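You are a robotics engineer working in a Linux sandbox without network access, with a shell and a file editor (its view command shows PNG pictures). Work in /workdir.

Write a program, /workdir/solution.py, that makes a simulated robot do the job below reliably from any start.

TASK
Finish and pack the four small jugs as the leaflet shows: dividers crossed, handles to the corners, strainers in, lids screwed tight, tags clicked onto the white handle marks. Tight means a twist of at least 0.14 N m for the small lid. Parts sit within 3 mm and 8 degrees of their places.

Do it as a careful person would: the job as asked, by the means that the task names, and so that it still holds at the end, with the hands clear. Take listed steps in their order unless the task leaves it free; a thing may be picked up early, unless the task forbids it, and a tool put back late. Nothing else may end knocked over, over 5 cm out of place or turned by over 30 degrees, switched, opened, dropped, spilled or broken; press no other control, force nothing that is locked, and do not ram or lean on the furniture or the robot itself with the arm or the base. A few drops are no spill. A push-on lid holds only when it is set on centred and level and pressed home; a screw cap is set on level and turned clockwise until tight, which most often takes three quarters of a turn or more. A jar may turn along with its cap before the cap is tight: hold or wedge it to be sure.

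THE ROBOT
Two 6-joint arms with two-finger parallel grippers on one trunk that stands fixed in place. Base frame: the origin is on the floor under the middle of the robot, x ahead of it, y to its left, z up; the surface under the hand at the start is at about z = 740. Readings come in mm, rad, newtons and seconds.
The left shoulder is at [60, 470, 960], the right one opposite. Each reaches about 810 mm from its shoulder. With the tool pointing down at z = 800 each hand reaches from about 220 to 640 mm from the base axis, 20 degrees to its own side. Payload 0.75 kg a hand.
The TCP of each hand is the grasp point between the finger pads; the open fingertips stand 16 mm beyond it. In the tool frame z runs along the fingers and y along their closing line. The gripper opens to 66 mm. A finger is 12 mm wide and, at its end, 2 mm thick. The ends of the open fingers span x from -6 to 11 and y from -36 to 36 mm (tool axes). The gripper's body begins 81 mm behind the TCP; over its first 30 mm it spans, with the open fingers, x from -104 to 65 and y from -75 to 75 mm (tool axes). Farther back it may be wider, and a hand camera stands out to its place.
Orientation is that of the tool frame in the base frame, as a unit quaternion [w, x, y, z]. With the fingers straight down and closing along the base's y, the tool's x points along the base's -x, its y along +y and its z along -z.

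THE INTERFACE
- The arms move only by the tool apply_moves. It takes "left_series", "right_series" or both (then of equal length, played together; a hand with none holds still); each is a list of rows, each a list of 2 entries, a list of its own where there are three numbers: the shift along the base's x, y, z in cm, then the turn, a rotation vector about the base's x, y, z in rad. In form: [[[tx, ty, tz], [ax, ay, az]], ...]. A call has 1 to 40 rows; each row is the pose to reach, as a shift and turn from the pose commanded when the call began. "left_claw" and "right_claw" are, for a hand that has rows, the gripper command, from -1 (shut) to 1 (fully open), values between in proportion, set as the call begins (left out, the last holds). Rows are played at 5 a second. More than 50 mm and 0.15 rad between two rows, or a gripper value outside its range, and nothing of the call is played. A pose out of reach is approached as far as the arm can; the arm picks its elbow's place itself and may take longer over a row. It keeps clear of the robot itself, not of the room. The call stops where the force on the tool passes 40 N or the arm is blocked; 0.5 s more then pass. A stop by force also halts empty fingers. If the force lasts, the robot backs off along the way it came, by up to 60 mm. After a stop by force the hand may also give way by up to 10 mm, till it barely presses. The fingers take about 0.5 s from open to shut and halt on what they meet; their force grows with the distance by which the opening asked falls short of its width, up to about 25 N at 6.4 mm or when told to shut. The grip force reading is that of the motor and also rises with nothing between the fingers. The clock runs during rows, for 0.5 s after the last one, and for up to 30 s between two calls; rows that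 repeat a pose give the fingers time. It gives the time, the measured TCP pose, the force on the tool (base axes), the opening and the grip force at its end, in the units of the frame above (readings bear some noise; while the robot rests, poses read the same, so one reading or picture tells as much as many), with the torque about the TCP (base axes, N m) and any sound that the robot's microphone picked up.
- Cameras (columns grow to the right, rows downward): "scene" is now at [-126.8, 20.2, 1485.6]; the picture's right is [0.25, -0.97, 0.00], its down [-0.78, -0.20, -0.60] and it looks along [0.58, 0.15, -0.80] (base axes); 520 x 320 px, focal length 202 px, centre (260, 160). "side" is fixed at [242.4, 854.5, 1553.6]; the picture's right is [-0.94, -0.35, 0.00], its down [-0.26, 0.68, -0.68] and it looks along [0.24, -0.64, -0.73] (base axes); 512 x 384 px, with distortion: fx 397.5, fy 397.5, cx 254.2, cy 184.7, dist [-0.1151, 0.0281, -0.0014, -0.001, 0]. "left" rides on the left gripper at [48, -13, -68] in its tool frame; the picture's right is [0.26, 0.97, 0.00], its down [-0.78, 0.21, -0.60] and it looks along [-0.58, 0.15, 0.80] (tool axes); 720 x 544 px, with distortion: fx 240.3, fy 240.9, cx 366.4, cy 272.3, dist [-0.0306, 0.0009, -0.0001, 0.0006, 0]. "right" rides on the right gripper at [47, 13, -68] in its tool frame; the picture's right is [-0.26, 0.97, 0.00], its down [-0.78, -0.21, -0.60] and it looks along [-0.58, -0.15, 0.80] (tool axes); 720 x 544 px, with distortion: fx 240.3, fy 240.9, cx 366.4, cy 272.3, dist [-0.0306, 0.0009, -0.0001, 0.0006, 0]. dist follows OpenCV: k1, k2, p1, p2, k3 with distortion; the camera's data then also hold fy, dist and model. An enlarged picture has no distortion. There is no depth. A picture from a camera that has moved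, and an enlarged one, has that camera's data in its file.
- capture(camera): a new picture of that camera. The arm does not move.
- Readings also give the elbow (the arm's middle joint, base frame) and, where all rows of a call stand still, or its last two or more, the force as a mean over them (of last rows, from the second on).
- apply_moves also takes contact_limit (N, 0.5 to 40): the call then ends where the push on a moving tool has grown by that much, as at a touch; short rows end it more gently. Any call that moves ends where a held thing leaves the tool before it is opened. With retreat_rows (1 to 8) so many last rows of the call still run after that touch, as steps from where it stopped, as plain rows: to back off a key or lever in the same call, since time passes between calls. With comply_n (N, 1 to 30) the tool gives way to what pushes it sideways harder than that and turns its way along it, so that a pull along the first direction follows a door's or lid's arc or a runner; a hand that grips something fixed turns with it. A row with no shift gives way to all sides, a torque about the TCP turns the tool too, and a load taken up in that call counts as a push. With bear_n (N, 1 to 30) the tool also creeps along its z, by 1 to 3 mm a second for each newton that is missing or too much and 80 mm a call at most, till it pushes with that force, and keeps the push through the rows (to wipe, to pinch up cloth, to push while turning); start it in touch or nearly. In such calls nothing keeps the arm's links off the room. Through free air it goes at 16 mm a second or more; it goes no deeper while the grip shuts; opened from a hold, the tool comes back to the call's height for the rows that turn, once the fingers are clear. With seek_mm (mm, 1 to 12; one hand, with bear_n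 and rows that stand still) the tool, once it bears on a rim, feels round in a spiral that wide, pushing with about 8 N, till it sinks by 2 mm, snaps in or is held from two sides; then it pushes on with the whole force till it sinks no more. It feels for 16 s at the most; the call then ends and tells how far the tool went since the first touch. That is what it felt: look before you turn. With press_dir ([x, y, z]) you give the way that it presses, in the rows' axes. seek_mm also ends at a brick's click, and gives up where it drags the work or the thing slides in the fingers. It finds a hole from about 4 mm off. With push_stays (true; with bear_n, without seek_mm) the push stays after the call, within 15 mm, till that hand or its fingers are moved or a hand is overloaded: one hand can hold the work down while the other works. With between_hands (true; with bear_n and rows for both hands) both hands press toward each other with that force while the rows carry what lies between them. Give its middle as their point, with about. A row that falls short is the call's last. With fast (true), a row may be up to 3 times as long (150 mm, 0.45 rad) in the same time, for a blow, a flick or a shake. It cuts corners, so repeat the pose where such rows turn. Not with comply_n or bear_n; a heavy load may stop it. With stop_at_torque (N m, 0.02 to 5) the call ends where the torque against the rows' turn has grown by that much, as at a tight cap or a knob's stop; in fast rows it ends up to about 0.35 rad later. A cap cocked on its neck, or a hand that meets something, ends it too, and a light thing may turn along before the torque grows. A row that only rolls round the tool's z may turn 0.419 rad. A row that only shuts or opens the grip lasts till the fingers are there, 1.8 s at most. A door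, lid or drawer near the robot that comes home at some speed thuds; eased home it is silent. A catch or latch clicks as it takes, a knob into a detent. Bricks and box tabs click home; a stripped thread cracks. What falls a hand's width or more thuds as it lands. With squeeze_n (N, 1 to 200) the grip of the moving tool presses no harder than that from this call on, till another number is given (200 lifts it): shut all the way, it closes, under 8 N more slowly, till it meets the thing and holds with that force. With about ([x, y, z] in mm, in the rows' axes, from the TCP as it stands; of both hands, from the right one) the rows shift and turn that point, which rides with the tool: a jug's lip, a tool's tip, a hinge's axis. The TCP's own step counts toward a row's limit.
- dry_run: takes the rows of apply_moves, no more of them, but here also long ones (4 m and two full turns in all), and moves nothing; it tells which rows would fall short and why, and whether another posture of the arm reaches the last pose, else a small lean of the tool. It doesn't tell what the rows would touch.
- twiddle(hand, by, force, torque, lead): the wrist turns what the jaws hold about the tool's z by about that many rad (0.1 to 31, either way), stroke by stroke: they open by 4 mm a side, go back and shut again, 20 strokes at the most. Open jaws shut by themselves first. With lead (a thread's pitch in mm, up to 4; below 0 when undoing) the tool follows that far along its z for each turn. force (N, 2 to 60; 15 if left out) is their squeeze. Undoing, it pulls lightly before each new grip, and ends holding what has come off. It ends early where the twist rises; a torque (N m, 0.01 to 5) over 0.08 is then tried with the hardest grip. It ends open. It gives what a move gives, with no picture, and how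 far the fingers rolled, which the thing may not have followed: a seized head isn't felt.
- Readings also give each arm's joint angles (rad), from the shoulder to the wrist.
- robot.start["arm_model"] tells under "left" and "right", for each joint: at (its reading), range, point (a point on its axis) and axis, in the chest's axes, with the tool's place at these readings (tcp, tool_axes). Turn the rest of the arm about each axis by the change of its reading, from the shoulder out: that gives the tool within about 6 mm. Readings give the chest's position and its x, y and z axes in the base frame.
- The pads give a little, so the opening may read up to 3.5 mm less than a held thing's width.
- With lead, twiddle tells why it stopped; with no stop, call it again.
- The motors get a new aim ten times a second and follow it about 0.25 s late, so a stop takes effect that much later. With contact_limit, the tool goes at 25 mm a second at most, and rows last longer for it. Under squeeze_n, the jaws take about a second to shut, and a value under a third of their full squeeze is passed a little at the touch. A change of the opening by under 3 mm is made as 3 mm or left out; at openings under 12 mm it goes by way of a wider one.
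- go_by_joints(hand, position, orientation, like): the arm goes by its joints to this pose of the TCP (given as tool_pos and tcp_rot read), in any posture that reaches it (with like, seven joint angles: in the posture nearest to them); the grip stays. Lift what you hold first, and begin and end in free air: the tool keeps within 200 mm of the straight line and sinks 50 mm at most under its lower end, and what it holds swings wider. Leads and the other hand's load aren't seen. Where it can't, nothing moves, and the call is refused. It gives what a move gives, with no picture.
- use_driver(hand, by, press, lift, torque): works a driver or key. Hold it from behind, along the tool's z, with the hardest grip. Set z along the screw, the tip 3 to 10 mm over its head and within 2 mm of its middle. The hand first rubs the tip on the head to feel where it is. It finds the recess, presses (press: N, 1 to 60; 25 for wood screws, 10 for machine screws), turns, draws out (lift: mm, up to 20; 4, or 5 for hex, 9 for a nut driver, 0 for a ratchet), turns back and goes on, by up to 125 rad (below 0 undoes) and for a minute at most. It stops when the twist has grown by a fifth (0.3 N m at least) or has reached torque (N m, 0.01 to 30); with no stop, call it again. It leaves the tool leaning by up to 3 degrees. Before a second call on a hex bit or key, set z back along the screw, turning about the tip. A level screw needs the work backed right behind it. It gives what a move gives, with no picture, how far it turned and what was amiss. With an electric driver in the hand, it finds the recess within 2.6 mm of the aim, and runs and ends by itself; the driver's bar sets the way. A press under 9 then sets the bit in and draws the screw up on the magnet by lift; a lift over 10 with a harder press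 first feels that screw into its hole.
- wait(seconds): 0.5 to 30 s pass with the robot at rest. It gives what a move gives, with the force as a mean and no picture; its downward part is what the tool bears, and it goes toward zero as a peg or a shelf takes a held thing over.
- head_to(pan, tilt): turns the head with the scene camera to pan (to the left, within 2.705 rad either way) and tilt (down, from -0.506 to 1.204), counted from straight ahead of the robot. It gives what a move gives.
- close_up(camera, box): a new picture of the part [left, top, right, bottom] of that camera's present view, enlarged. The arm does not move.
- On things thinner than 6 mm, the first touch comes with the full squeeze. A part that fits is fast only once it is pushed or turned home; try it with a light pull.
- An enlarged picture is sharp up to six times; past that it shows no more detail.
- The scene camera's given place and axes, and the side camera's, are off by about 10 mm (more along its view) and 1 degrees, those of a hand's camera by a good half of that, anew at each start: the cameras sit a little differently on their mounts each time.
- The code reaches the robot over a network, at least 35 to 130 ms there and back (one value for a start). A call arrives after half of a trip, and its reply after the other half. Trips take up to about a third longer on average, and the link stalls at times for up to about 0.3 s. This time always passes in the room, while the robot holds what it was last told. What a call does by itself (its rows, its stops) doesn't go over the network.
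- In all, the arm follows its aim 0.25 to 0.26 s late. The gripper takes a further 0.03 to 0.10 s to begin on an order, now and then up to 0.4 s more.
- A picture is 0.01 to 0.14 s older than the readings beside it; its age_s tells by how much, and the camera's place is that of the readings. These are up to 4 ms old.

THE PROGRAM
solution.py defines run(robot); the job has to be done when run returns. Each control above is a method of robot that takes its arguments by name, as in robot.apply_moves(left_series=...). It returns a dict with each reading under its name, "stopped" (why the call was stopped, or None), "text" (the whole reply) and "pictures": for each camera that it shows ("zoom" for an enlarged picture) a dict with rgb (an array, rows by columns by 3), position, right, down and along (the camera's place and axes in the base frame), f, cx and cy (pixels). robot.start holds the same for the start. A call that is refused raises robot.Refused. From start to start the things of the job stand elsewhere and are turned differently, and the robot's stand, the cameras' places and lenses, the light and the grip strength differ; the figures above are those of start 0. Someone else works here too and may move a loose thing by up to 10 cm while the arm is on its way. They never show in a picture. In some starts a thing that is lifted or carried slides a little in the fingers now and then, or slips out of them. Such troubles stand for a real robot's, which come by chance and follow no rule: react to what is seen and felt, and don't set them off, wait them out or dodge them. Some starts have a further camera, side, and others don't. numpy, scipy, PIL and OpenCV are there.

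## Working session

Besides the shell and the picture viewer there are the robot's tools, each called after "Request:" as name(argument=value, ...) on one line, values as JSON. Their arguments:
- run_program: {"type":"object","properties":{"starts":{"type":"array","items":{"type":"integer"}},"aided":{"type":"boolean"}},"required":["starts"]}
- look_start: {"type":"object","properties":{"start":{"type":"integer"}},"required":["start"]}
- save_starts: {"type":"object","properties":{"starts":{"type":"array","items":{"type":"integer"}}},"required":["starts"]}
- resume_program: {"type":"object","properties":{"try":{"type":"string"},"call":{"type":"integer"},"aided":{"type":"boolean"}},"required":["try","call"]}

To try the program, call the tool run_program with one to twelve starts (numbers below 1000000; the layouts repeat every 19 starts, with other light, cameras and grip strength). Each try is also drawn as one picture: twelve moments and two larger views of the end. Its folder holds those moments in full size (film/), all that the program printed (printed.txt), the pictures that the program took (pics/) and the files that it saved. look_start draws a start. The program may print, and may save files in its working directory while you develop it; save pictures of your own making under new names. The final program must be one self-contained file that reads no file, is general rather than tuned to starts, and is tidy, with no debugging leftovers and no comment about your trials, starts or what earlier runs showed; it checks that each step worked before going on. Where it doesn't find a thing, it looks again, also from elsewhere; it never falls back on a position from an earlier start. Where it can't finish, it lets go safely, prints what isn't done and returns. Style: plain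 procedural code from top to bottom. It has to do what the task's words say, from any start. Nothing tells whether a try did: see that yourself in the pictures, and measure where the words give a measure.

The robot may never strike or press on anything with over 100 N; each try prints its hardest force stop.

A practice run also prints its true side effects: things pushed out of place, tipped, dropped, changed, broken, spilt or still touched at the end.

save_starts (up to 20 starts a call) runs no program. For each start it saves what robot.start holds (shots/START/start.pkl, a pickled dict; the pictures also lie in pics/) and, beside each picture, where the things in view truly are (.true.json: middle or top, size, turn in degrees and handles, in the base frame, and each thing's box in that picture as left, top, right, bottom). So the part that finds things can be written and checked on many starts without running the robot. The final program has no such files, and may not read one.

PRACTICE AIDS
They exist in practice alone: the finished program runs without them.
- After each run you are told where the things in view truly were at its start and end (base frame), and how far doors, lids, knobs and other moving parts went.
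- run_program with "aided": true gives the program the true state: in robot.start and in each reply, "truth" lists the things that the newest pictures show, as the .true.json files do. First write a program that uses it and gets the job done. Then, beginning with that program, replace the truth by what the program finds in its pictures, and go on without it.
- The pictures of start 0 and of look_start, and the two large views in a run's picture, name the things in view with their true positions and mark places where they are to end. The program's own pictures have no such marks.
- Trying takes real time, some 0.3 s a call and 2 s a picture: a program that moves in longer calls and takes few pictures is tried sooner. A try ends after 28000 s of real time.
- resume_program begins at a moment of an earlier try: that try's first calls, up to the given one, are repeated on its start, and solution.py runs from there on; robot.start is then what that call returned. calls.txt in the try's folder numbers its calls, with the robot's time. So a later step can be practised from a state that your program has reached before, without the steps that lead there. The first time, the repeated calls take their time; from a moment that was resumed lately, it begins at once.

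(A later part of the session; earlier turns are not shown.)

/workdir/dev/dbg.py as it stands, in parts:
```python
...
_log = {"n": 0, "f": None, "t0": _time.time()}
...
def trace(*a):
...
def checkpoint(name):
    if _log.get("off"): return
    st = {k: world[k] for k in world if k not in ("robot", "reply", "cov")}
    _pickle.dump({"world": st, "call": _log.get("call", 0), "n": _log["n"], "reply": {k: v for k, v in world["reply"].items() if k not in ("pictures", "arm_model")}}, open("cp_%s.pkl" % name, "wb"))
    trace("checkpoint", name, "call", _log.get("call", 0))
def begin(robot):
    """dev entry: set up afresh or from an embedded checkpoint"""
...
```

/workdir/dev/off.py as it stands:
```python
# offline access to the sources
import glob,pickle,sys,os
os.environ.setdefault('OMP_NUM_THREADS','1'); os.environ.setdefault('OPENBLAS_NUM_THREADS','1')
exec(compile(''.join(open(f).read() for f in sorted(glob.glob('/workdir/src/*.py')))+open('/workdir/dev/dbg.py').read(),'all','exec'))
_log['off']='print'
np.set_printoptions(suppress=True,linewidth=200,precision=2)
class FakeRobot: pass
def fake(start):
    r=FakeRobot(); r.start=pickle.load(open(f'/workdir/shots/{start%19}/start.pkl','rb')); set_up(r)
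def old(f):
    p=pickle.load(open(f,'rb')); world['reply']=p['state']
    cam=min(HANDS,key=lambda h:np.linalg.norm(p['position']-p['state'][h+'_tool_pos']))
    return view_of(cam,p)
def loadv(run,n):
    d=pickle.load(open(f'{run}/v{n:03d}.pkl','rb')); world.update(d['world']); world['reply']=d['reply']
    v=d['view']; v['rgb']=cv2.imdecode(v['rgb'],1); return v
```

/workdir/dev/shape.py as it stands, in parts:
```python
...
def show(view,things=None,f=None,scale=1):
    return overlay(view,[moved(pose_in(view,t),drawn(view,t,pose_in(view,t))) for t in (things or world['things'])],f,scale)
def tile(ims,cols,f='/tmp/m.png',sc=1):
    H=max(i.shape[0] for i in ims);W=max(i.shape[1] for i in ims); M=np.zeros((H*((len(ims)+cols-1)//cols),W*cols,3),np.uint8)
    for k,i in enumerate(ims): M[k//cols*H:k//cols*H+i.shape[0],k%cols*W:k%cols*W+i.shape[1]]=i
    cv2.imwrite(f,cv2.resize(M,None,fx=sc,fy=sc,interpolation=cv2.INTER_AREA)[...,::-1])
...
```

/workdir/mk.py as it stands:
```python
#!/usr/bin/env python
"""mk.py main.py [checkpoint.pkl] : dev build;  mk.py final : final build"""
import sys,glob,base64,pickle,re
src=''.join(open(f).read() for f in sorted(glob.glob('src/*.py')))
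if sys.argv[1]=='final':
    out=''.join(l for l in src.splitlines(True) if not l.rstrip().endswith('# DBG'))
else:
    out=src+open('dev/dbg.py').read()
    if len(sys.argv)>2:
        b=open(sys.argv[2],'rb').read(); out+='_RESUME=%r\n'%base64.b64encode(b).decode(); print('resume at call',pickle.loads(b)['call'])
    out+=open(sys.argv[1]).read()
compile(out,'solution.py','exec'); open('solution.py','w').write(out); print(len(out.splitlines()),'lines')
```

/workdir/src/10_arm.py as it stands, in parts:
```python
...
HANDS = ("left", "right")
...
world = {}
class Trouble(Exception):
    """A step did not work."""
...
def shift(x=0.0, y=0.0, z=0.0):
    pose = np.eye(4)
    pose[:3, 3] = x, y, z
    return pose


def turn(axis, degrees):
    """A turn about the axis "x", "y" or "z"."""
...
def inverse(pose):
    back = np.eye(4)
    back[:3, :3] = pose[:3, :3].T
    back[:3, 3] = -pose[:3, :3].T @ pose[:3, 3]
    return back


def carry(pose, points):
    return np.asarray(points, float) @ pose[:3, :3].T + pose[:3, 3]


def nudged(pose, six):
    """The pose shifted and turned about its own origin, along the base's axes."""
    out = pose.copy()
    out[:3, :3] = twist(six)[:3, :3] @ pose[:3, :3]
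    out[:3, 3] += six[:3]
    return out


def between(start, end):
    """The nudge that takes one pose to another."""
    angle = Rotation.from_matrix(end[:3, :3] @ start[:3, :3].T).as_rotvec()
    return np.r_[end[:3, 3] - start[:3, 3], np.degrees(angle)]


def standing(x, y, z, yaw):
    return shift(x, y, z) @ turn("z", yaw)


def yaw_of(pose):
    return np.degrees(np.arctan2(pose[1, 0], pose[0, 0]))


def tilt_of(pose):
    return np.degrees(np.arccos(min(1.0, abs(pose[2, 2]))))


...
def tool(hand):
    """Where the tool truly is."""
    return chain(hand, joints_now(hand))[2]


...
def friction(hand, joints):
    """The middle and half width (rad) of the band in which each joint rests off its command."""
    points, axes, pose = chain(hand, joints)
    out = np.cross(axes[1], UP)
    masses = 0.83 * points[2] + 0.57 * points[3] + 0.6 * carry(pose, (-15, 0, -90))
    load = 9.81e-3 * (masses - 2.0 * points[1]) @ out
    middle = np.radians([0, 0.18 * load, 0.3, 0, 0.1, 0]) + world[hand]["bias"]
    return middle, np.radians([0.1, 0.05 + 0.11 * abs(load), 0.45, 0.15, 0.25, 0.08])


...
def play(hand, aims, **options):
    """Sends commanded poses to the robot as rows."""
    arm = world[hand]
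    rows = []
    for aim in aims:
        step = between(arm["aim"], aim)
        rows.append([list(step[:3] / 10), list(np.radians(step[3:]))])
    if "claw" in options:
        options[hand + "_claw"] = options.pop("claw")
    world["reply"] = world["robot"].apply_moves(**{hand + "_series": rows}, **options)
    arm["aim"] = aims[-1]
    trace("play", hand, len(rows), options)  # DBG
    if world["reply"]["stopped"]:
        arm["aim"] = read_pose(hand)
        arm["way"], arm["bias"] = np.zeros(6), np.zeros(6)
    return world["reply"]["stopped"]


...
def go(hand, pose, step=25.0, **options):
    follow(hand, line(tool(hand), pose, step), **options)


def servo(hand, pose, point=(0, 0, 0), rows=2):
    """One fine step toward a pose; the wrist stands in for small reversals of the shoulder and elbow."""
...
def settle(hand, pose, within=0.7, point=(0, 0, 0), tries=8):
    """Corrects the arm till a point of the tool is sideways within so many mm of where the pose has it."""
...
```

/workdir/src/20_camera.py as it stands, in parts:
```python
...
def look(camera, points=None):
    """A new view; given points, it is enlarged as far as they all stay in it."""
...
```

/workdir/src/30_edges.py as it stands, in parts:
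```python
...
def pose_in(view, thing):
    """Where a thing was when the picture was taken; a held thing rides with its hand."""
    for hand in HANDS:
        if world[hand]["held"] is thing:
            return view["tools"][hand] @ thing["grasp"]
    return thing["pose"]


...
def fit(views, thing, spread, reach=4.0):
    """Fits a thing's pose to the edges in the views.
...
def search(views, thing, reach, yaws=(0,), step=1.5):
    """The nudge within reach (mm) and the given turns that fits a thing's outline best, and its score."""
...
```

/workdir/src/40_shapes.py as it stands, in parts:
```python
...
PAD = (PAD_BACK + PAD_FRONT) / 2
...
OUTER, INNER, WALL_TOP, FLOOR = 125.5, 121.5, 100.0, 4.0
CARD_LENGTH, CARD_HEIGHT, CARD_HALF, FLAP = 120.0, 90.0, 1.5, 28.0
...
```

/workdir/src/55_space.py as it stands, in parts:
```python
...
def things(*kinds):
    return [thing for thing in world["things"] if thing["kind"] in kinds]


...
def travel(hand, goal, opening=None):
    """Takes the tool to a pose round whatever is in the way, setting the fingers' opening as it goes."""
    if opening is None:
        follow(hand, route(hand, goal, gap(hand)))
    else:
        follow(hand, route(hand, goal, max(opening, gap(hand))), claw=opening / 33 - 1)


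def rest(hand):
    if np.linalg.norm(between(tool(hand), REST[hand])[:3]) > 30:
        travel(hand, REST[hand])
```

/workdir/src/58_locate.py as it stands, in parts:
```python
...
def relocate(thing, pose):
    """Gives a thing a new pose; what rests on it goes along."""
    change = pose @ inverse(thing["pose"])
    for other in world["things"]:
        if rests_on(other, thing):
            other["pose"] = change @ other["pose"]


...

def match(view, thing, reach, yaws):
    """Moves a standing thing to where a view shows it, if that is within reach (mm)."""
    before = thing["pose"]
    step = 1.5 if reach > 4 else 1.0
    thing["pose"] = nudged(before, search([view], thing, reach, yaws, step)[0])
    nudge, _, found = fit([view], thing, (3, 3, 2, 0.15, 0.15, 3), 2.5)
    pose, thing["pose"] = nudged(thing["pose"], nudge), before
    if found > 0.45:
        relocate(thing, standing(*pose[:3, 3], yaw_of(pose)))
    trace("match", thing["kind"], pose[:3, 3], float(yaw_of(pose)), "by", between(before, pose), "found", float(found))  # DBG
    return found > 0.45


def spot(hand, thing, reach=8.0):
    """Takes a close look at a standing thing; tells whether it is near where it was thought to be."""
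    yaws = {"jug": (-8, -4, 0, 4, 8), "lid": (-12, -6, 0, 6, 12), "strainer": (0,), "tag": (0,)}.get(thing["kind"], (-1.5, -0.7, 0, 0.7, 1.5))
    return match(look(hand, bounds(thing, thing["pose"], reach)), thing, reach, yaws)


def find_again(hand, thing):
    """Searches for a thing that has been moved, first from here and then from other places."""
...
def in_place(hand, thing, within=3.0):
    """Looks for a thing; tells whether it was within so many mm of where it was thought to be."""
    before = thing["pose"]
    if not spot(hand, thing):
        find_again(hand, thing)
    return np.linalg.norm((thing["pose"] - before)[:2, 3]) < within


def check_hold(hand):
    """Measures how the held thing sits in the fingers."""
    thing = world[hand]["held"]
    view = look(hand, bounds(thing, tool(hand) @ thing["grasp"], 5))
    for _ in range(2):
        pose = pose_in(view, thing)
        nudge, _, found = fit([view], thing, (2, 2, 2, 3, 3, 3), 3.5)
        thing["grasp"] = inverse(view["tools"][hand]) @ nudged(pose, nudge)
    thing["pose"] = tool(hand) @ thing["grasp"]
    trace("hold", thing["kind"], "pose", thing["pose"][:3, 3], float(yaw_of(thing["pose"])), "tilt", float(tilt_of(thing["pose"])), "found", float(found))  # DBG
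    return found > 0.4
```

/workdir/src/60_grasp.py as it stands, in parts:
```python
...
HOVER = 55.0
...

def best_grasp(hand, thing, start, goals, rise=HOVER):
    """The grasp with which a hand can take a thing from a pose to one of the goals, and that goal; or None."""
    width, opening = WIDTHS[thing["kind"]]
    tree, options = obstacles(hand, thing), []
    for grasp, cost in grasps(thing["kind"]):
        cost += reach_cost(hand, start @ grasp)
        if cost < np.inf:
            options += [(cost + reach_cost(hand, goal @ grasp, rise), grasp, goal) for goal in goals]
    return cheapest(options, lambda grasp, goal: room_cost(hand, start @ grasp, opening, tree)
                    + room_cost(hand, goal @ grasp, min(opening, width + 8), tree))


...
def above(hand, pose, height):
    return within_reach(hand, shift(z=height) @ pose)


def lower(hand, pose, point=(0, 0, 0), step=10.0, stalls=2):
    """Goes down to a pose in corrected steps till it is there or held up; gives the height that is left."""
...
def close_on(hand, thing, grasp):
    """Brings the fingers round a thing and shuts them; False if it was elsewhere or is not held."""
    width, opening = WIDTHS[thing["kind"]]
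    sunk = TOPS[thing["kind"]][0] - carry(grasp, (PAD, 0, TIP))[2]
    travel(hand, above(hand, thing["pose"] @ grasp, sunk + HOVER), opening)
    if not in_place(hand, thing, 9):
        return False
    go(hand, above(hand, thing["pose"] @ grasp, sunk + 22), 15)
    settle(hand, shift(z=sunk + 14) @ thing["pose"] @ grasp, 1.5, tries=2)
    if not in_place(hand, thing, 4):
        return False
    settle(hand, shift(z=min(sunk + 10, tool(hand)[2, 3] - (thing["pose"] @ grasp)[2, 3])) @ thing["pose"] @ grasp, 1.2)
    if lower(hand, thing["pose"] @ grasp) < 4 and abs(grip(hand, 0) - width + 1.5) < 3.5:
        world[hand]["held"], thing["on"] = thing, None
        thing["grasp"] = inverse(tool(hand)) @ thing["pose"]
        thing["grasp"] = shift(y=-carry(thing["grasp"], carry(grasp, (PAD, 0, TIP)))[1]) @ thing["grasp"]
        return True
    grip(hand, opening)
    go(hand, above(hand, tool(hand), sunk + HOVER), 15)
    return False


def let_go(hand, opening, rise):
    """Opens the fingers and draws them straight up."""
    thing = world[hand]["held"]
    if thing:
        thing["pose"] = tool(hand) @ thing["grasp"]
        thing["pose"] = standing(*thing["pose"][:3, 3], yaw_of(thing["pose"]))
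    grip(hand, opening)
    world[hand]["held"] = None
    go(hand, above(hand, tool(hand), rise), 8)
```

```bash
cd /workdir; grep -h -E "found|checkp" runs/012_start*/log.txt | cut -c1-150; sed -n '/checkpoint/,$p' runs/012_start10/log.txt | grep -v " play " | cut -c1-190 | sed 's/  */ /g'
```

```text
35.1 fit fingers [1, 2, 3, 4, 5, 6, 7, 8, 9] [-0.1   0.08  0.35 -0.2   0.29  0.01] sd [0.05 0.04 0.11 0.11 0.15 0.1 ] found 680/738
61.3 fit fingers [10, 11, 12, 13, 14, 15] [-0.3   0.04  0.54  0.72 -0.08  0.16] sd [0.06 0.05 0.15 0.14 0.18 0.12] found 439/492
61.3 found carton (488 192 0: 0.60) (488 234 0: 0.32) (488 150 0: 0.31)
61.3 found divider (532 -92 -90: 0.58) (364 190 -90: 0.42) (616 -80 -98: 0.40)
61.3 found cross divider (616 -78 -98: 0.51) (532 -94 -90: 0.46) (532 -140 -90: 0.37)
61.3 found jug (654 576 -10: 0.55) (404 410 0: 0.53) (586 424 19: 0.49) (376 532 0: 0.42) (644 630 130: 0.26) (694 544 -70: 0.26)
61.3 found lid (314 -50 30: 0.47) (314 40 39: 0.45) (314 -138 39: 0.43) (312 -276 39: 0.39) (684 68 -89: 0.20) (456 8 79: 0.18)
61.3 found strainer (404 -60 0: 0.74) (402 24 0: 0.73) (408 -134 0: 0.71) (510 -262 0: 0.64) (722 304 0: 0.28) (734 100 0: 0.28)
61.3 found rail (456 -96 -90: 0.67) (456 -144 -90: 0.57) (456 -52 -90: 0.53)
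61.3 found tag (460 -16 -90: 0.43) (458 -70 -90: 0.42) (458 -124 -90: 0.40) (458 -180 -90: 0.36) (446 -18 -90: 0.18) (444 -178 -90: 0.18)
61.3 checkpoint stock call 34
36.5 fit fingers [1, 2, 3, 4, 5, 6, 7, 8, 9] [-0.53 -0.16  2.13  0.14 -0.38 -0.11] sd [0.06 0.04 0.12 0.11 0.16 0.11] found 688/738
63.4 fit fingers [10, 11, 12, 13, 14, 15] [-0.09 -0.27  0.52 -0.12 -0.33 -0.06] sd [0.06 0.05 0.14 0.13 0.18 0.11] found 446/492
63.4 found carton (500 202 3: 0.64) (496 250 3: 0.33) (458 200 3: 0.32)
63.4 found divider (522 -124 -89: 0.64) (620 -124 -92: 0.44) (520 -78 -89: 0.37)
63.4 found cross divider (620 -124 -92: 0.62) (522 -126 -89: 0.43) (618 -164 -92: 0.37)
63.4 found jug (572 438 0: 0.57) (614 578 10: 0.52) (402 560 10: 0.51) (406 416 169: 0.49) (660 550 -60: 0.25) (468 440 -179: 0.24)
63.4 found lid (316 -52 30: 0.46) (316 -140 39: 0.45) (316 -226 39: 0.42) (318 36 30: 0.41) (670 30 90: 0.18) (454 2 90: 0.17)
63.4 found strainer (404 6 0: 0.78) (410 -60 0: 0.75) (410 -204 0: 0.70) (402 -132 0: 0.69) (698 210 0: 0.35) (718 -22 0: 0.30)
63.4 found rail (460 -100 -90: 0.66) (460 -58 -90: 0.57) (458 -148 -90: 0.52)
63.4 found tag (462 -18 -90: 0.41) (462 -72 -90: 0.39) (460 -126 -90: 0.39) (460 -180 -90: 0.36) (448 -74 -90: 0.16) (448 -20 -90: 0.15)
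63.4 checkpoint stock call 34
63.4 checkpoint stock call 34
63.4 route left 0 0 17 [30.0, 30.0]
97.6 TRIAL [ 2.03 1.63 0.14 -0.24 -0.78 0.18]
98.8 servo miss [ 0.08 1.43 -0.54 0.07 0.08 0.28] asked [ 0.2 0.02 1.51 0.23 -2.32 -0.03] got [ 0.06 0.06 1.33 0.21 -2.29 0.11] way [ 1. 0.95 1. 1. -1. -1. ]
99.9 servo miss [ 0.19 -0.78 0.48 -0.15 -0.19 0.1 ] asked [ 0.14 0. 0.12 0. 0.04 -0.14] got [0.2 0.04 0.14 0.04 0.17 0.01] way [ 1. 0.9 1. 0.75 1. -1. ]
100.9 servo miss [-0.7 -0.26 1.21 0.05 0.07 0.08] asked [-0.06 0. 0. -0.02 -0.17 -0.15] got [ 0.01 0.01 0.12 -0.02 -0.46 0. ] way [-1. 0.89 0.73 -0.41 -1. -1. ]
102.0 servo miss [ 0.18 -0.42 1.84 0.02 -0.08 0.08] asked [-0.07 0. 0. -0. 0.13 -0.15] got [-0.01 -0.03 0.17 -0.07 0. -0. ] way [-1. 0.92 1. 0.04 0.9 -1. ]
102.0 LOWER
103.0 servo miss [-0.04 0.32 -3.58 0.11 0.12 -0.04] asked [-0.06 0.37 0.57 0.07 -1.01 -0.15] got [-0.08 0.1 0.32 0.04 -0.64 -0.21] way [-0.82 1. 1. 0.6 -1. -1. ]
104.0 servo miss [ 0.46 0.16 -0.37 0.13 0.17 -0.12] asked [ 0. 0.42 0.5 0.03 -0.76 0.05] got [-0.02 0.2 0.8 0.01 -1.04 -0.09] way [-0.63 1. 1. 0.75 -1. 1. ]
105.0 servo miss [ 0.13 0.37 0.74 0.09 0.14 -0.06] asked [ 0.04 0.56 0.27 0.02 -0.62 0.15] got [-0.01 0.52 0.49 0.02 -0.96 0.04] way [ 0.86 1. 1. 0.75 -1. 1. ]
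106.1 servo miss [ 0.7 0.03 -0.61 -0.21 -0.28 -0.05] asked [ 0.05 0.43 0.36 0. -0.63 0.1 ] got [-0.01 0.51 0.1 0.03 -0.1 -0.01] way [ 1. 1. 1. 0.58 -1. 1. ]
106.1 route left 0 0 12 [30.0, 30.0]
109.3 TRIAL [-1.03 2.25 2.11 0.01 0.86 -0.34]
110.6 servo miss [-1.31 1.06 -0.39 0.02 0.54 -0.23] asked [ 0.31 0. 1.12 -0.49 -0.33 0.59] got [ 0.19 -0.08 1.19 -0.19 -0.86 0.26] way [ 1. 1. 1. -1. -1. 1.]
111.6 servo miss [ 1.46 -1.88 2.91 -0.46 -1.01 0.17] asked [ 0.12 0. 0.07 -0.3 0.42 0.32] got [ 0.26 0.44 -0.17 -0.49 1.28 0.61] way [ 1. 1. -1. -1. 1. 1.]
112.7 servo miss [-1.89 -0.82 3.03 -0.22 0.03 0.16] asked [-0.14 0. 0. 0.19 -0.67 -0.29] got [-0.03 -0.03 0.07 0.39 -1.03 -0. ] way [-1. 1. -1. 1. -1. -1.]
113.7 servo miss [-0.44 1.06 3.58 0.13 -0.25 -0.37] asked [-0.11 0. 0. -0.2 0.29 -0.29] got [-0.08 -0.03 0.16 -0.45 -0.1 -0.66] way [-1. 1. 1. -1. 1. -1.]
114.7 servo miss [ 1.13 -0.09 4.64 -0.33 -0.68 0.07] asked [-0.02 0. 0. 0.25 0.26 0.37] got [-0.04 0.03 0.15 0.13 0.43 0.41] way [-0.82 0.97 1. 1. 1. 1. ]
115.8 servo miss [ 0.54 -0.37 3.13 -0.45 -0.47 0.07] asked [ 0. 0. 0. 0.12 -0.3 -0.04] got [-0.02 0.04 -0.37 0.22 0.23 0. ] way [-0.62 0.92 -1. 1. 1. -0.99]
115.8 LOWER
116.8 servo miss [-0.63 0.42 3.37 -0.04 0.08 -0.01] asked [ 0.04 -0.8 2.63 -0.1 -2.47 -0.05] got [ 0.01 -0.65 3. -0.02 -3.04 -0.08] way [ 0.68 -1. 1. -0.95 -1. -0.58]
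117.8 servo miss [-0.37 0.34 -0.99 0.02 0.14 0.03] asked [ 0.03 -0.32 1.73 -0.08 -1.37 0.03] got [-0. -0.29 1.49 -0.02 -1.29 0.03] way [ 0.97 -1. 1. -1. -1. 0.38]
118.9 servo miss [ 0.37 -0.25 1.3 -0.08 0.03 0.01] asked [ 0.03 -0.06 0.97 -0.06 -0.78 -0. ] got [-0. -0.2 1.48 0.02 -1.13 -0.02] way [ 1. -1. 1. -1. -1. 0.6]
118.9 route left 0 0 9 [30.0, 30.0]
121.5 TRIAL [-0.69 0.48 -0.64 0.23 -0.21 0.09]
122.8 servo miss [ 0.34 -0.09 -0.28 0.21 0.2 0.25] asked [-0.14 0. 1.65 0.31 -2.03 -0.31] got [-0.11 -0.02 1.69 0.22 -2.01 -0. ] way [-0.67 -0.97 1. 1. -1. -1. ]
122.8 LOWER
123.8 servo miss [ 0.44 -0.01 -2.34 0.42 0.56 0.31] asked [-0.03 0. 1.05 0.08 -1.52 -0.3 ] got [-0.02 -0.08 0.84 0.01 -1.17 0.03] way [-0.72 -0.86 1. 1. -1. -1. ]
125.0 servo miss [-0.17 -0.16 -1.63 0.32 0.5 -0.27] asked [-0. 0.84 0.02 0.08 -0.16 -0.34] got [ 0.04 0.39 0.33 0.05 -0.61 -0.55] way [-1. 1. 1. 1. -1. -1.]
126.1 servo miss [ 0.66 -0.5 0.12 -0.27 -0.1 -0.06] asked [-0.04 0.7 0.21 0.02 -0.33 0.22] got [-0.12 0.7 0.24 0.21 -0.13 0.02] way [-0.24 1. 1. 1. -1. 1. ]
127.1 servo miss [ 0.44 1.35 -0.9 0.33 0.09 0.4 ] asked [ 0.08 0.37 0.68 -0.19 -1.28 0.2 ] got [-0. 0.22 0.71 -0.44 -1.4 0.61] way [ 1. 1. 1. -1. -1. 1.]
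128.1 servo miss [0.1 0.25 0.15 0. 0.12 0. ] asked [ 0.08 0.28 0.21 0.26 -0.25 -0.41] got [ 0.01 0.24 0.31 0.32 -0.41 -0.5 ] way [ 1. 1. 1. 1. -1. -1.]
128.1 route left 0 0 14 [30.0, 30.0]
131.8 route right 0 0 16 [30.0, 30.0]
135.9 TRIAL [ 2.24 2.24 -0.84 -0.1 0.03 -0.34]
137.1 servo miss [-0.07 0.15 1.3 0.16 -0.2 -0.35] asked [ 0. 1.27 -0.36 -0.05 -0.82 0.38] got [-0.01 1.52 -0.53 -0.02 -0.65 -0.01] way [ 1. 1. -1. -0.59 -1. 1. ]
137.1 LOWER
138.2 servo miss [-1.21 -1.18 -1.02 0.05 -0.09 -0.05] asked [ 0.03 0.66 0. -0.03 -0.34 0.39] got [ 0.01 0.59 0. 0.01 -0.75 0.31] way [ 1. 1. -1. -0.82 -1. 1. ]
139.4 servo miss [-0.18 0.45 0.14 0.05 0.03 0.39] asked [ 0. 0.08 1.1 -0.03 -1.28 0.08] got [-0.02 0.07 1.15 -0.09 -1.3 0.46] way [ 1. 1. 1. -0.44 -1. 1. ]
140.4 servo miss [ 0.01 -0.21 -0.85 -0.17 0.07 -0.17] asked [ 0.03 0.5 0.38 0.06 -0.9 -0.38] got [ 0.02 0.35 0.46 0.13 -1. -0.6 ] way [ 1. 1. 1. 1. -1. -1.]
141.5 servo miss [ 0.22 0.6 0.73 0.05 -0.1 0.15] asked [ 0. 0.44 0.16 -0.07 -0.43 0.21] got [-0.04 0.46 0.27 -0.04 -0.46 0.3 ] way [ 1. 1. 1. -0.64 -1. 1. ]
141.5 route right 0 0 16 [30.0, 30.0]
```

```bash
cd /workdir && sed -n '1,4p;44,50p' runs/012_start10/calls.txt | cut -c1-400; grep " play " runs/012_start10/log.txt | awk '{print $1,$3,$4}' | paste - <(grep " play " runs/012_start10/log.txt | sed 's/.*lag//; s/F .*//') | sed 's/  */ /g'
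```

```text
1 3.5 s apply_moves
2 6.7 s apply_moves
3 10.8 s apply_moves
4 10.9 s capture
44 109.3 s apply_moves
45 110.6 s apply_moves
46 111.6 s apply_moves
47 112.7 s apply_moves
48 113.7 s apply_moves
49 114.7 s apply_moves
50 115.8 s apply_moves
3.5 left 14	 [-0.72 -1.42 0.22 -0.95 0.88 -0.14] 
6.7 right 13	 [ 0.53 -0.02 6.43 0.66 -0.3 -0.21] 
10.8 left 17	 [ 1.37 0.65 -1.08 -0.03 0.33 0.41] 
12.4 left 4	 [ 3.13 -1.17 -13.94 0.94 1.1 0.05] 
15.7 left 13	 [ 0.36 -2.36 -5.79 0.76 0.33 -0.29] 
17.9 left 7	 [-1.08 0.93 -1.92 0.07 -0.07 0.33] 
22.9 left 21	 [ -1.1 0.37 -13.01 0.55 3.3 0.4 ] 
25.5 left 9	 [ 0.45 -2.18 -3.81 0.31 2.08 -0.55] 
29.7 left 17	 [-2.54 -0.17 0.65 -0.81 0.52 0.1 ] 
31.7 left 6	 [-4.04 -1.27 -0.75 -1.1 1.21 -0.2 ] 
34.5 left 10	 [ 3.35 -0.15 -1.08 -1.03 0.14 -0.31] 
36.5 left 6	 [ 1.89 -1.22 4.96 -0.97 -0.56 -0.04] 
43.2 right 13	 [-1.77 -2.55 2.64 0.57 0.48 -0.39] 
45.6 right 8	 [-1.73 -2.32 1.05 0.18 1.16 0.04] 
49.8 right 17	 [-1.54 -2.52 -0.18 -0.15 0.19 -0.6 ] 
54.0 right 17	 [-1.53 -1.3 -9.48 -0.08 2.14 -0.15] 
56.8 right 10	 [ 2.6 0.08 -6.04 0.25 2.01 0.01] 
60.2 right 13	 [-0.14 -0.91 2.5 -0.03 0.08 0.69] 
63.4 right 12	 [ 1.77 1.83 5.79 0.46 -0.65 -0.15] 
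97.6 left 18	 [-1.68 1.59 0.02 -0.33 1.76 0.41] 
98.8 left 3	 [-0.72 -1.96 3.8 -0.51 1.47 -0.03] 
99.9 left 2	 [ 0.16 -1.73 3.27 -0.56 1.3 -0.15] 
100.9 left 2	 [ 0.8 0.7 2.52 -0.35 1.39 -0.15] 
102.0 left 2	 [ 1.48 0.45 1.91 -0.54 1.09 -0.25] 
103.0 left 2	 [ 0.53 0.49 5.46 -0.56 1.3 -0.09] 
104.0 left 2	 [ 0.15 0.48 5.79 -0.67 1.16 0.13] 
105.0 left 2	 [-0.26 -0.61 4.93 -0.79 0.99 0.02] 
106.1 left 2	 [-0.89 -0.69 5.46 -0.55 1.17 0.12] 
109.3 left 13	 [-1.49 1.04 -1.81 -0.26 0.85 -0.12] 
110.6 left 3	 [-0.54 -1.58 1.64 -0.55 -0.09 0.12] 
111.6 left 2	 [-1.02 -0.22 -1.22 -0.26 0.69 0. ] 
112.7 left 2	 [ 0.07 1.81 -1.4 -0.27 0.67 -0.14] 
113.7 left 2	 [ 1.91 0.67 -1.88 -0.69 0.24 0.17] 
114.7 left 2	 [ 0.36 0.35 -2.98 -0.74 0.75 0.19] 
115.8 left 2	 [-1.24 1.63 -1.54 -0.3 1.08 0.05] 
116.8 left 2	 [ -0.03 0.32 -13.89 0.54 1.77 0.11] 
117.8 left 2	 [ 0.21 0.15 -12.91 0.44 1.6 0.12] 
118.9 left 2	 [ -0.27 0.44 -14.1 0.56 1.54 0.14] 
121.5 left 10	 [ 0.98 -0.81 -3.65 -0.2 1.07 0.14] 
122.8 left 3	 [ 0.92 0.08 -3.67 -0.24 1.07 0.05] 
123.8 left 2	 [ 0.7 0.03 -2.09 -0.23 1.21 -0.28] 
125.0 left 3	 [ 1.13 -0.03 5.25 -1.06 0.06 0.04] 
126.1 left 2	 [ 0.57 0.5 5.06 -0.77 0.11 0.21] 
127.1 left 2	 [ 0.4 -0.79 5.92 -0.92 0.02 -0.29] 
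128.1 left 2	 [-0.06 -1.53 5.64 -1.08 -0.03 -0.35] 
131.8 left 15	 [-0.19 -1.3 0.24 -0.91 0.43 -0.16] 
135.9 right 17	 [-2.52 -3.21 3.03 0.26 0.25 -0.16] 
137.1 right 3	 [-3.66 -3.71 1.89 -0.12 0.83 0.16] 
138.2 right 2	 [-2.52 -2.69 2.47 0.27 0.55 0.26] 
139.4 right 3	 [ 0.12 -0.51 5.46 0.71 0.09 -0.14] 
140.4 right 2	 [ 0.41 -0.59 6.25 0.73 -0.07 -0. ] 
141.5 right 2	 [-0.3 -0.73 5.62 0.85 0.17 -0.15] 
145.5 right 17	 [ 0.77 1.02 6.05 0.51 -0.54 0.08] 
```

```bash
cd /workdir && python - <<'E'
p='src/58_locate.py'; s=open(p).read()
a=s.index('def match('); b=s.index('def spot(')
s=s[:a]+'''def holder(thing):
    return next((hand for hand in HANDS if world[hand]["held"] is thing), None)


def put(view, thing, pose):
    """Notes where a view shows a thing."""
    hand = holder(thing)
    if hand:
        thing["grasp"] = inverse(view["tools"][hand]) @ pose
    relocate(thing, pose)


def match(view, thing, reach, yaws):
    """Moves a thing to where a view shows it, if that is within reach (mm) of where it was thought to be."""
    before, tilt = pose_in(view, thing), 3.0 if holder(thing) else 0.15
    put(view, thing, before)
    put(view, thing, nudged(before, search([view], thing, reach, yaws, 1.5 if reach > 4 else 1.0)[0]))
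    nudge, _, found = fit([view], thing, (3, 3, 2, tilt, tilt, 3), 2.5)
    pose = nudged(thing["pose"], nudge)
    trace("match", thing["kind"], pose[:3, 3], float(yaw_of(pose)), "by", between(before, pose), "found", float(found))  # DBG
    put(view, thing, before if found < 0.45 else pose if holder(thing) else standing(*pose[:3, 3], yaw_of(pose)))
    return found >= 0.45


'''+s[b:]
s=s.replace('''    if not spot(hand, thing):
        find_again(hand, thing)''','''    if not spot(hand, thing):
        if holder(thing):
            raise Trouble("the %s is not in the hand" % thing["kind"])
        find_again(hand, thing)''')
s=s.replace('''        thing["grasp"] = inverse(view["tools"][hand]) @ nudged(pose, nudge)
    thing["pose"] = tool(hand) @ thing["grasp"]
''','''        put(view, thing, nudged(pose, nudge))
''')
open(p,'w').write(s)
p='src/10_arm.py'; s=open(p).read()
s=s.replace("0.45, 0.15, 0.25, 0.08])","0.45, 0.15, 0.25, 0.2])")
s=s.replace('''    arm["aim"] = aims[-1]
    trace("play"''','''    arm["aim"] = aims[-1]
    if arm["held"]:
        arm["held"]["pose"] = tool(hand) @ arm["held"]["grasp"]
    trace("play"''')
open(p,'w').write(s)
p='src/60_grasp.py'; s=open(p).read()
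s=s.replace('''        world[hand]["held"], thing["on"] = thing, None
''','''        if holder(thing):
            world[holder(thing)]["held"] = None
        world[hand]["held"], thing["on"] = thing, None
''')
s=s.replace('''def best_grasp(hand, thing, start, goals, rise=HOVER):''','''def best_grasp(hand, thing, start, goals, rise=HOVER, allowed=lambda grasp: True):''')
s=s.replace('''        if cost < np.inf:
            options''','''        if cost < np.inf and allowed(grasp):
            options''')
s=s.replace('''        thing["pose"] = tool(hand) @ thing["grasp"]
        thing["pose"] = standing''','''        thing["pose"] = standing''')
s+='''

def holding(hand, pose):
    """The tool's pose that has the held thing at a pose."""
    return pose @ inverse(world[hand]["held"]["grasp"])


def pick(hand, thing, plan):
    """Takes a thing up with the grasp that the plan gives, and gives the rest of that plan."""
    for _ in range(6):
        chosen = plan()
        if chosen is None:
            return None
        trace("PICK", hand, thing["kind"], chosen[0][:3, 3], "lean", float(tilt_of(chosen[0])), "yaw", float(yaw_of(chosen[0])))  # DBG
        if close_on(hand, thing, chosen[0]):
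            return chosen[1]
    raise Trouble("the %s hand could not take a %s" % (hand, thing["kind"]))
'''
open(p,'w').write(s)
E
cat > src/70_dividers.py <<'E'


# ---------------------------------------------------------------- dividers

def divider_places(divider):
    first = -90 if divider["kind"] == "divider" else 0
    return [things("carton")[0]["pose"] @ standing(0, 0, FLOOR, first + flip) for flip in (0, 180)]


def fetch_divider(divider):
    """The right hand takes a divider by one end and passes it to the left one, which holds it near its middle."""
    meetings = [standing(340, 30, 885, yaw) for yaw in (90, -90)]
    meeting = pick("right", divider, lambda: best_grasp("right", divider, divider["pose"], meetings, 0, lambda grasp: abs(carry(grasp, (PAD, 0, 4))[0]) > 90
                                                        and carry(divider["pose"] @ grasp, (0, 0, 0))[1] < divider["pose"][1, 3]))
    go("right", above("right", tool("right"), 30), 10)
    check_hold("right")
    travel("right", holding("right", min(meetings, key=lambda pose: holding("right", pose)[1, 3])))
    check_hold("right")
    place = pick("left", divider, lambda: best_grasp("left", divider, divider["pose"], divider_places(divider), 110))
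    let_go("right", 24, 45)
    rest("right")
    return place


def insert_divider(divider, place):
    """One lower corner goes in first and is set against its wall; then the other one follows."""
    carton = things("carton")[0]
    local = inverse(carton["pose"]) @ place

    def posed(along, height, tilt):
        corner = shift(CARD_LENGTH)
        return holding("left", carton["pose"] @ local @ shift(along, 0, height) @ corner @ turn("y", tilt) @ inverse(corner))

    rim = WALL_TOP - FLOOR
    for _ in range(4):
        travel("left", posed(-5, rim + 25, 4))
        check_hold("left")
        if in_place("left", carton):
            break
    foot = carry(divider["grasp"], (0, 0, 0))
    settle("left", posed(-5, rim + 10, 4), 1.2, foot)
    lower("left", posed(-5, rim - 8, 4), foot)
    settle("left", posed(1.5, rim - 10, 4), 1.0, foot, 3)
    look("left")  # DBG
    servo("left", posed(1.5, rim - 12, 2), foot)
    servo("left", posed(1.5, rim - 14, 0), foot)
    look("left")  # DBG
    left = lower("left", posed(0, -8, 0), foot, 14) - 8
    trace("LEFT", float(left))  # DBG
    let_go("left", 16, 70)
    divider["on"] = carton
    spot("left", carton)
    spot("left", divider)
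    trace("RESULT", between(carton["pose"] @ local, divider["pose"]))  # DBG
E
cat > dev/e6.py <<'E'
def run(robot):
    begin(robot)
    try:
        for kind in ('divider','cross divider'):
            d=things(kind)[0]
            insert_divider(d,fetch_divider(d))
            checkpoint(kind[:3])
    except Trouble as e: print('TROUBLE',e)
E
cat > lg.sh <<'E'
#!/bin/bash
# lg.sh run [from-pattern] : compact log
sed -n "/${2:-.}/,\$p" runs/$1/log.txt | grep -v -E "^[0-9.]+ (${3:-servo|view|search|fit}) " | sed 's/  */ /g; s/\[ /[/g; s/ \]/]/g' | sed -E 's/ lag \[[^]]*\]//; s/ M \[[^]]*\]//' | cut -c1-${4:-170}
E
chmod +x lg.sh; python mk.py dev/e6.py runs/012_start0/cp_stock.pkl
```

```text
resume at call 34
1500 lines
```

Request:
resume_program(try="012_start0", call=34)

```text
start 0: the program ran to its end; ended at 215 s after 115 calls; force stops 0; side effects: none; picture: runs/013_start0/film.png
truly, at the start (base frame, mm): display carton middle [489.0, 194.0, 790.0], turned -90.0 degrees; card divider middle [535.0, -90.0, 785.0], turned -90.0 degrees; card divider middle [618.0, -72.0, 785.0], turned -99.0 degrees; small jug middle [383.0, 412.0, 826.0], turned -2.0 degrees; tea strainer middle [404.0, 26.0, 767.0], turned -86.0 degrees; small jug middle [353.0, 533.0, 826.0], turned -5.0 degrees; tea strainer middle [407.0, -57.0, 767.0], turned -103.0 degrees; small jug middle [566.0, 418.0, 826.0], turned 19.0 degrees; tea strainer middle [412.0, -131.0, 767.0], turned -92.0 degrees; small jug middle [632.0, 583.0, 826.0], turned -9.0 degrees; tea strainer middle [515.0, -258.0, 767.0], turned -88.0 degrees; small lid middle [311.0, 36.0, 756.0], turned 38.0 degrees; clip tag middle [460.0, -14.0, 780.0], turned -90.0 degrees; small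 lid middle [311.0, -52.0, 756.0], turned 32.0 degrees; clip tag middle [460.0, -68.0, 780.0], turned -90.0 degrees; small lid middle [312.0, -141.0, 756.0], turned 43.0 degrees
truly, at the end (base frame, mm): display carton middle [485.0, 194.0, 790.0], turned -90.0 degrees; card divider middle [485.0, 193.0, 789.0], turned -90.0 degrees; card divider middle [486.0, 193.0, 789.0], turned 0.0 degrees; small jug middle [383.0, 412.0, 826.0], turned -2.0 degrees; tea strainer middle [404.0, 26.0, 767.0], turned -86.0 degrees; small jug middle [353.0, 533.0, 826.0], turned -5.0 degrees; tea strainer middle [407.0, -57.0, 767.0], turned -103.0 degrees; small jug middle [566.0, 418.0, 826.0], turned 19.0 degrees; tea strainer middle [412.0, -131.0, 767.0], turned -92.0 degrees; small jug middle [632.0, 583.0, 826.0], turned -9.0 degrees; tea strainer middle [515.0, -258.0, 767.0], turned -88.0 degrees; small lid middle [311.0, 36.0, 756.0], turned 38.0 degrees; clip tag middle [460.0, -14.0, 780.0], turned -90.0 degrees; small lid middle [311.0, -52.0, 756.0], turned 32.0 degrees; clip tag middle [460.0, -68.0, 780.0], turned -90.0 degrees; small lid middle [312.0, -141.0, 756.0], turned 43.0 degrees
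```

```bash
cd /workdir; ./lg.sh 013_start0 | cut -c1-150 | head -120; cat > sv.py <<'E'
# sv.py run n n n ... : views with outlines -> /tmp/m.png
exec(open('/workdir/dev/off.py').read()); exec(open('/workdir/dev/shape.py').read())
_log['off']=True
run=sys.argv[1]; ims=[]; sc=float(os.environ.get('SC',.6)); raw=os.environ.get('RAW')
for n in sys.argv[2:]:
    v=loadv('runs/'+run,int(n)); im=v['rgb'].copy() if raw else show(v); cv2.putText(im,n,(5,25),0,.8,(255,255,0),2); ims.append(im)
tile(ims,int(os.environ.get('C',3)),sc=sc)
E
ls runs/013_start0/v*.pkl | wc -l
```

```text
61.3 PICK right divider [101.42 0. 86.] lean 0.00 yaw 180.00
61.3 route right 0 0 17 [30.0, 30.0]
65.5 play right 18 {'right_claw': -0.33333333333333337} at [528.87 -194.58 897.95] F [-10.7, -7.0, -1.3] gap 21.40 0.00 
65.5 match divider [530.73 -94.12 742.38] -90.36 by [-1.27 -2.12 2.38 -0.02 -0.05 -0.36] found 0.95
67.0 play right 3 {} at [534.51 -196.01 871.5] F [2.6, 1.8, 2.3] gap 21.40 0.00 
68.1 play right 3 {} at [527.77 -196.59 855.72] F [5.7, 3.8, 0.9] gap 21.40 0.10 
69.1 play right 2 {} at [529.55 -196.54 855.49] F [-1.1, -0.9, 0.4] gap 21.40 0.10 
69.1 match divider [530.97 -92.85 743.94] -90.55 by [0.24 1.27 1.57 -0.01 -0.03 -0.19] found 1.00
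70.3 play right 2 {} at [529.16 -193.33 856.8] F [-6.9, -4.9, 0.8] gap 21.40 0.00 
71.2 play right 2 {} at [531.16 -192.26 856.51] F [2.4, 1.3, 2.1] gap 21.40 0.10 
72.2 play right 2 {} at [529.15 -193.81 856.28] F [-2.9, -1.2, 0.7] gap 21.40 0.10 
73.3 play right 3 {} at [530.29 -194.6 848.39] F [-1.2, 0.2, 2.4] gap 21.40 0.00 
74.5 play right 3 {} at [529.26 -195.55 837.26] F [1.9, 1.9, 2.9] gap 21.40 0.10 
75.5 play right 2 {} at [529.23 -194.84 827.32] F [4.2, 1.3, 2.2] gap 21.40 0.10 
77.0 play right 4 {'right_claw': np.float64(-1.0)} at [528.93 -194.84 827.21] F [0.6, -0.1, 3.0] gap 2.10 25.20 
78.6 play right 5 {} at [528. -194.37 861.75] F [1.9, 1.1, -3.8] gap 1.80 25.00 
78.6 hold divider pose [528.01 -92.43 779.3] -90.30 tilt 0.58 found 1.00
78.6 route right 0 100 15 [np.float64(24.886040347841828), 30.0]
82.7 play right 16 {} at [339.81 -68.66 965.74] F [6.7, 10.7, 1.2] gap 1.80 24.20 
82.7 hold divider pose [339.39 31.81 882.08] -89.72 tilt 0.19 found 1.00
82.7 PICK left divider [-53.42 0. 86.] lean 0.00 yaw -0.00
82.7 route left 0 0 18 [30.0, 30.0]
87.4 play left 19 {'left_claw': -0.33333333333333337} at [341. 85.3 1043.52] F [-5.8, 7.6, -5.0] gap 21.60 0.00 
87.4 match divider [339.91 31.47 883.02] -89.66 by [0.44 -0.2 0.32 -0.09 0.16 0.12] found 0.95
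89.0 play left 4 {} at [341.02 87.56 1010.81] F [7.6, -9.2, 2.9] gap 21.60 0.10 
90.1 play left 3 {} at [340.48 86.08 1002.78] F [7.6, -10.0, 1.8] gap 21.60 0.00 
90.1 match divider [340.13 30.74 883.7] -89.68 by [0.4 -0.35 0.39 -0.31 0.01 -0.02] found 1.00
91.3 play left 2 {} at [339.91 85.26 1000.16] F [7.5, -9.7, 1.7] gap 21.60 0.10 
92.4 play left 3 {} at [339.48 85.44 990.26] F [7.1, -9.4, 1.6] gap 21.60 0.10 
93.8 play left 4 {} at [341.22 84.95 982.24] F [-0.6, 0.7, 2.4] gap 21.60 0.10 
94.9 play left 3 {} at [340.14 86.48 970.69] F [2.0, -1.0, 2.5] gap 21.60 0.10 
95.9 play left 2 {} at [340.43 86.2 968.57] F [-1.9, 4.7, 0.7] gap 21.60 0.10 
97.4 play left 4 {'left_claw': np.float64(-1.0)} at [340.08 86.04 968.41] F [-3.0, 3.7, 0.5] gap 1.80 25.00 
99.0 play right 4 {'right_claw': np.float64(-0.2727272727272727)} at [339.82 -70.27 967.52] F [3.2, 4.3, -0.9] gap 23.90 0.10 
101.0 play right 7 {} at [339.81 -70.43 1018.62] F [-2.1, -3.7, -4.4] gap 23.90 0.10 
101.0 route right 0 0 16 [np.float64(21.20941165447797), 30.0]
104.9 play right 17 {} at [251.45 -435.71 1019.08] F [5.1, 1.5, 2.8] gap 23.90 0.10 
104.9 route left 0 0 10 [30.0, np.float64(25.964209484610578)]
107.7 play left 11 {} at [491.76 244.17 965.05] F [-8.5, 3.3, -0.8] gap 1.80 24.70 
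107.7 hold divider pose [491.79 194.41 877.66] -90.29 tilt 3.24 found 1.00
107.7 match carton [487.58 192.19 742.63] -0.97 by [-0.42 0.19 2.63 -0.1 -0.05 0.03] found 1.00
109.7 play left 4 {} at [486.67 245.37 946.06] F [1.2, -0.1, 1.6] gap 1.80 24.80 
110.7 play left 2 {} at [486.67 245.32 945.88] F [-4.2, 1.4, 0.7] gap 1.80 25.00 
111.6 play left 2 {} at [488.48 247. 945.61] F [-1.4, 0.3, 0.8] gap 1.80 25.50 
112.6 play left 2 {} at [488.79 245.6 945.41] F [1.2, -0.2, 1.5] gap 1.80 25.30 
113.7 play left 3 {} at [488.93 245.6 939.83] F [1.2, -0.7, 3.1] gap 1.80 24.60 
114.9 play left 3 {} at [488.17 246.3 930.45] F [-1.8, 1.6, 0.7] gap 1.80 24.70 
116.1 play left 3 {} at [488.08 239.46 930.18] F [-8.4, 4.2, 0.0] gap 1.80 25.40 
117.3 play left 3 {} at [489.76 239.77 920.22] F [1.9, 0.2, 2.7] gap 1.80 24.80 
118.3 play left 2 {} at [487.39 245.32 909.98] F [10.3, -5.5, -1.8] gap 1.80 25.40 
119.5 play left 3 {} at [487.7 246.96 897.91] F [9.0, -5.4, 0.1] gap 1.80 24.80 
120.8 play left 4 {} at [488.76 247.33 887.78] F [1.5, 0.0, 3.5] gap 1.80 24.70 
122.0 play left 3 {} at [487.65 247.52 871.91] F [-3.9, 2.6, 1.7] gap 1.80 25.20 
123.1 play left 3 {} at [489.91 246.11 858.83] F [0.2, 0.7, 2.7] gap 1.80 25.30 
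124.3 play left 3 {} at [488.54 246.63 845.12] F [1.3, -1.2, 2.2] gap 1.80 24.60 
125.5 play left 3 {} at [488.42 246.57 831.91] F [0.8, -1.0, 3.8] gap 1.80 24.40 
126.6 play left 3 {} at [491.29 247.05 831.2] F [-2.7, 1.8, 16.5] gap 2.10 24.90 
127.8 play left 3 {} at [490.98 246.82 830.93] F [-7.9, 5.3, 21.4] gap 2.10 24.50 
127.8 LEFT -0.22
129.3 play left 4 {'left_claw': np.float64(-0.5151515151515151)} at [485.92 246.76 814.74] F [0.0, 0.1, 2.3] gap 16.10 0.00 
131.9 play left 10 {} at [482.69 245.76 867.24] F [-0.3, -0.7, -4.0] gap 16.10 0.10 
131.9 match carton [488.74 191.73 742.6] -0.70 by [1.16 -0.46 -0.03 0. -0.01 0.27] found 1.00
131.9 match divider [483.19 200.21 729.69] -90.86 by [-2.52 7.51 0.14 0. -0. -0.65] found 0.49
131.9 RESULT [-5.55 8.48 -16.9 -0. -0. -0.16]
131.9 checkpoint div call 91
131.9 PICK right cross divider [118.5 -20.95 85.48] lean 8.00 yaw 90.00
131.9 route right 0 0 29 [30.0, 30.0]
138.2 play right 25 {'right_claw': -0.33333333333333337} at [545.72 -215.73 910.47] F [-11.0, -6.7, -1.4] gap 20.90 0.00 
139.7 play right 5 {'right_claw': -0.33333333333333337} at [573.61 -191.07 901.22] F [-13.3, -8.6, -1.6] gap 20.90 0.10 
139.7 match cross divider [615.55 -77.14 743.47] -99.30 by [-0.45 0.86 3.47 -0.16 -0.44 -0.3] found 0.99
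141.4 play right 4 {} at [574.54 -191.89 866.51] F [5.8, 4.0, 1.3] gap 20.90 0.10 
142.4 play right 2 {} at [575.78 -190.93 863.58] F [5.1, 2.6, 1.5] gap 20.90 0.00 
142.4 match cross divider [616.35 -73.64 747.28] -99.24 by [0.81 3.5 3.81 -0.04 -0.17 0.05] found 0.64
143.6 play right 2 {} at [578.04 -189.38 866.25] F [-12.0, -8.5, 0.1] gap 20.90 0.00 
144.6 play right 2 {} at [577.04 -186.73 862.28] F [-12.8, -8.3, -0.4] gap 20.90 0.10 
145.7 play right 3 {} at [573.82 -187.52 845.71] F [8.8, 2.8, 0.9] gap 20.90 0.00 
146.9 play right 3 {} at [576.09 -186.3 839.84] F [-3.1, -2.3, 1.0] gap 20.90 0.10 
147.8 play right 2 {} at [577.63 -186.23 835.25] F [1.8, 1.4, 2.3] gap 20.90 0.10 
148.8 play right 2 {} at [576.35 -188.16 831.71] F [1.8, 2.0, 1.9] gap 20.90 0.00 
150.4 play right 4 {'right_claw': np.float64(-1.0)} at [575.82 -188.75 831.34] F [-5.2, -2.5, 3.0] gap 1.80 25.20 
151.9 play right 5 {} at [578.49 -186.81 863.79] F [-0.5, 0.4, -4.3] gap 1.80 25.30 
151.9 hold cross divider pose [619.79 -73.95 780.82] -99.66 tilt 0.43 found 0.95
151.9 route right 0 100 17 [30.0, 30.0]
156.5 play right 18 {} at [315.19 -91.78 969.59] F [5.5, 8.8, -0.9] gap 1.80 24.70 
156.5 hold cross divider pose [336.09 26.48 886.86] -89.89 tilt 0.54 found 0.93
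156.5 PICK left cross divider [-53.42 0. 86.] lean 0.00 yaw -0.00
156.5 route left 0 60 14 [30.0, 30.0]
160.5 play left 15 {'left_claw': -0.33333333333333337} at [338.07 76.22 1050.21] F [-7.1, 9.1, -5.1] gap 22.10 0.10 
160.5 match cross divider [335.71 23.99 887.43] -89.99 by [-0.19 -1.96 0.29 1.23 0.14 -0.05] found 0.99
162.1 play left 4 {} at [333.15 77.7 1015.26] F [8.2, -10.7, 2.8] gap 22.10 0.10 
163.1 play left 2 {} at [336.07 74.97 1009.73] F [6.4, -8.8, 2.5] gap 22.10 0.10 
163.1 match cross divider [335.63 22. 887.43] -90.03 by [0.04 -1.82 -0.04 0.02 0.02 -0.04] found 1.00
164.4 play left 2 {} at [335.99 73.08 1008.44] F [7.5, -9.7, 1.9] gap 22.10 0.00 
165.5 play left 3 {} at [334.96 73.35 1006.03] F [0.0, 0.0, 3.1] gap 22.10 0.00 
166.7 play left 3 {} at [336.32 74.28 998.05] F [0.3, -0.3, 3.3] gap 22.10 0.30 
167.8 play left 3 {} at [337.43 73.77 987.14] F [1.3, -1.3, 3.1] gap 22.10 0.00 
169.0 play left 3 {} at [336.68 73.97 976.65] F [-0.9, 1.0, 1.9] gap 22.10 0.10 
169.9 play left 2 {} at [336.34 73.27 975.29] F [0.6, -0.3, 2.7] gap 22.10 0.10 
171.5 play left 4 {'left_claw': np.float64(-1.0)} at [335.8 72.74 973.31] F [-2.0, 4.1, 0.9] gap 1.80 24.60 
173.0 play right 4 {'right_claw': np.float64(-0.2727272727272727)} at [315.5 -93.8 970.64] F [4.4, 5.4, 0.8] gap 23.90 0.10 
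175.0 play right 7 {} at [316.05 -91.98 1012.72] F [1.4, 0.3, -5.2] gap 23.90 0.00 
175.0 route right 0 0 30 [np.float64(22.66235066319304), 30.0]
180.4 play right 24 {} at [253.16 -389.21 1016.05] F [5.1, 2.2, 1.9] gap 23.90 0.20 
182.4 play right 7 {} at [251.19 -440.21 1017.99] F [3.4, 0.3, 1.4] gap 23.90 0.00 
182.4 route left 0 0 43 [30.0, np.float64(26.544698355913997)]
187.9 play left 24 {} at [405.07 130.55 967.12] F [8.2, -8.3, 0.3] gap 1.80 24.90 
192.5 play left 20 {} at [434.43 191.34 964.43] F [-2.5, 0.8, 1.0] gap 1.80 25.50 
192.5 hold cross divider pose [479.48 190.93 875.12] -0.56 tilt 5.09 found 1.00
192.5 match carton [488.31 192.37 742.78] -1.15 by [-0.44 0.63 0.18 -0.07 -0.03 -0.45] found 0.95
194.2 play left 3 {} at [439.61 192.34 952.66] F [0.7, 0.0, 2.0] gap 1.80 25.30 
195.2 play left 2 {} at [436.78 192.67 947.99] F [0.6, 0.1, 1.4] gap 1.80 25.10 
196.3 play left 3 {} at [436.34 192.9 940.55] F [1.0, -0.6, 1.8] gap 1.80 24.60 
197.5 play left 3 {} at [434.89 192.05 932.76] F [0.0, -0.1, 2.9] gap 1.80 24.40 
198.7 play left 3 {} at [443.11 192.92 928.81] F [-8.6, 4.6, 0.4] gap 1.80 24.90 
199.7 play left 2 {} at [440.75 193.98 919.57] F [9.4, -5.3, -0.5] gap 1.80 24.60 
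200.6 play left 2 {} at [436.64 191.74 913.93] F [8.5, -5.9, -0.1] gap 1.80 25.30 
201.8 play left 3 {} at [434.07 193.58 900.64] F [9.2, -6.7, 0.2] gap 1.80 25.10 
203.2 play left 4 {} at [435.08 192.75 889.79] F [-1.7, 1.3, 1.5] gap 1.80 25.40 
204.3 play left 3 {} at [436.08 191.76 877.57] F [0.4, -0.5, 3.1] gap 1.80 24.80 
205.5 play left 3 {} at [434.82 192.74 863.96] F [1.1, -0.4, 3.2] gap 1.80 24.80 
24
```

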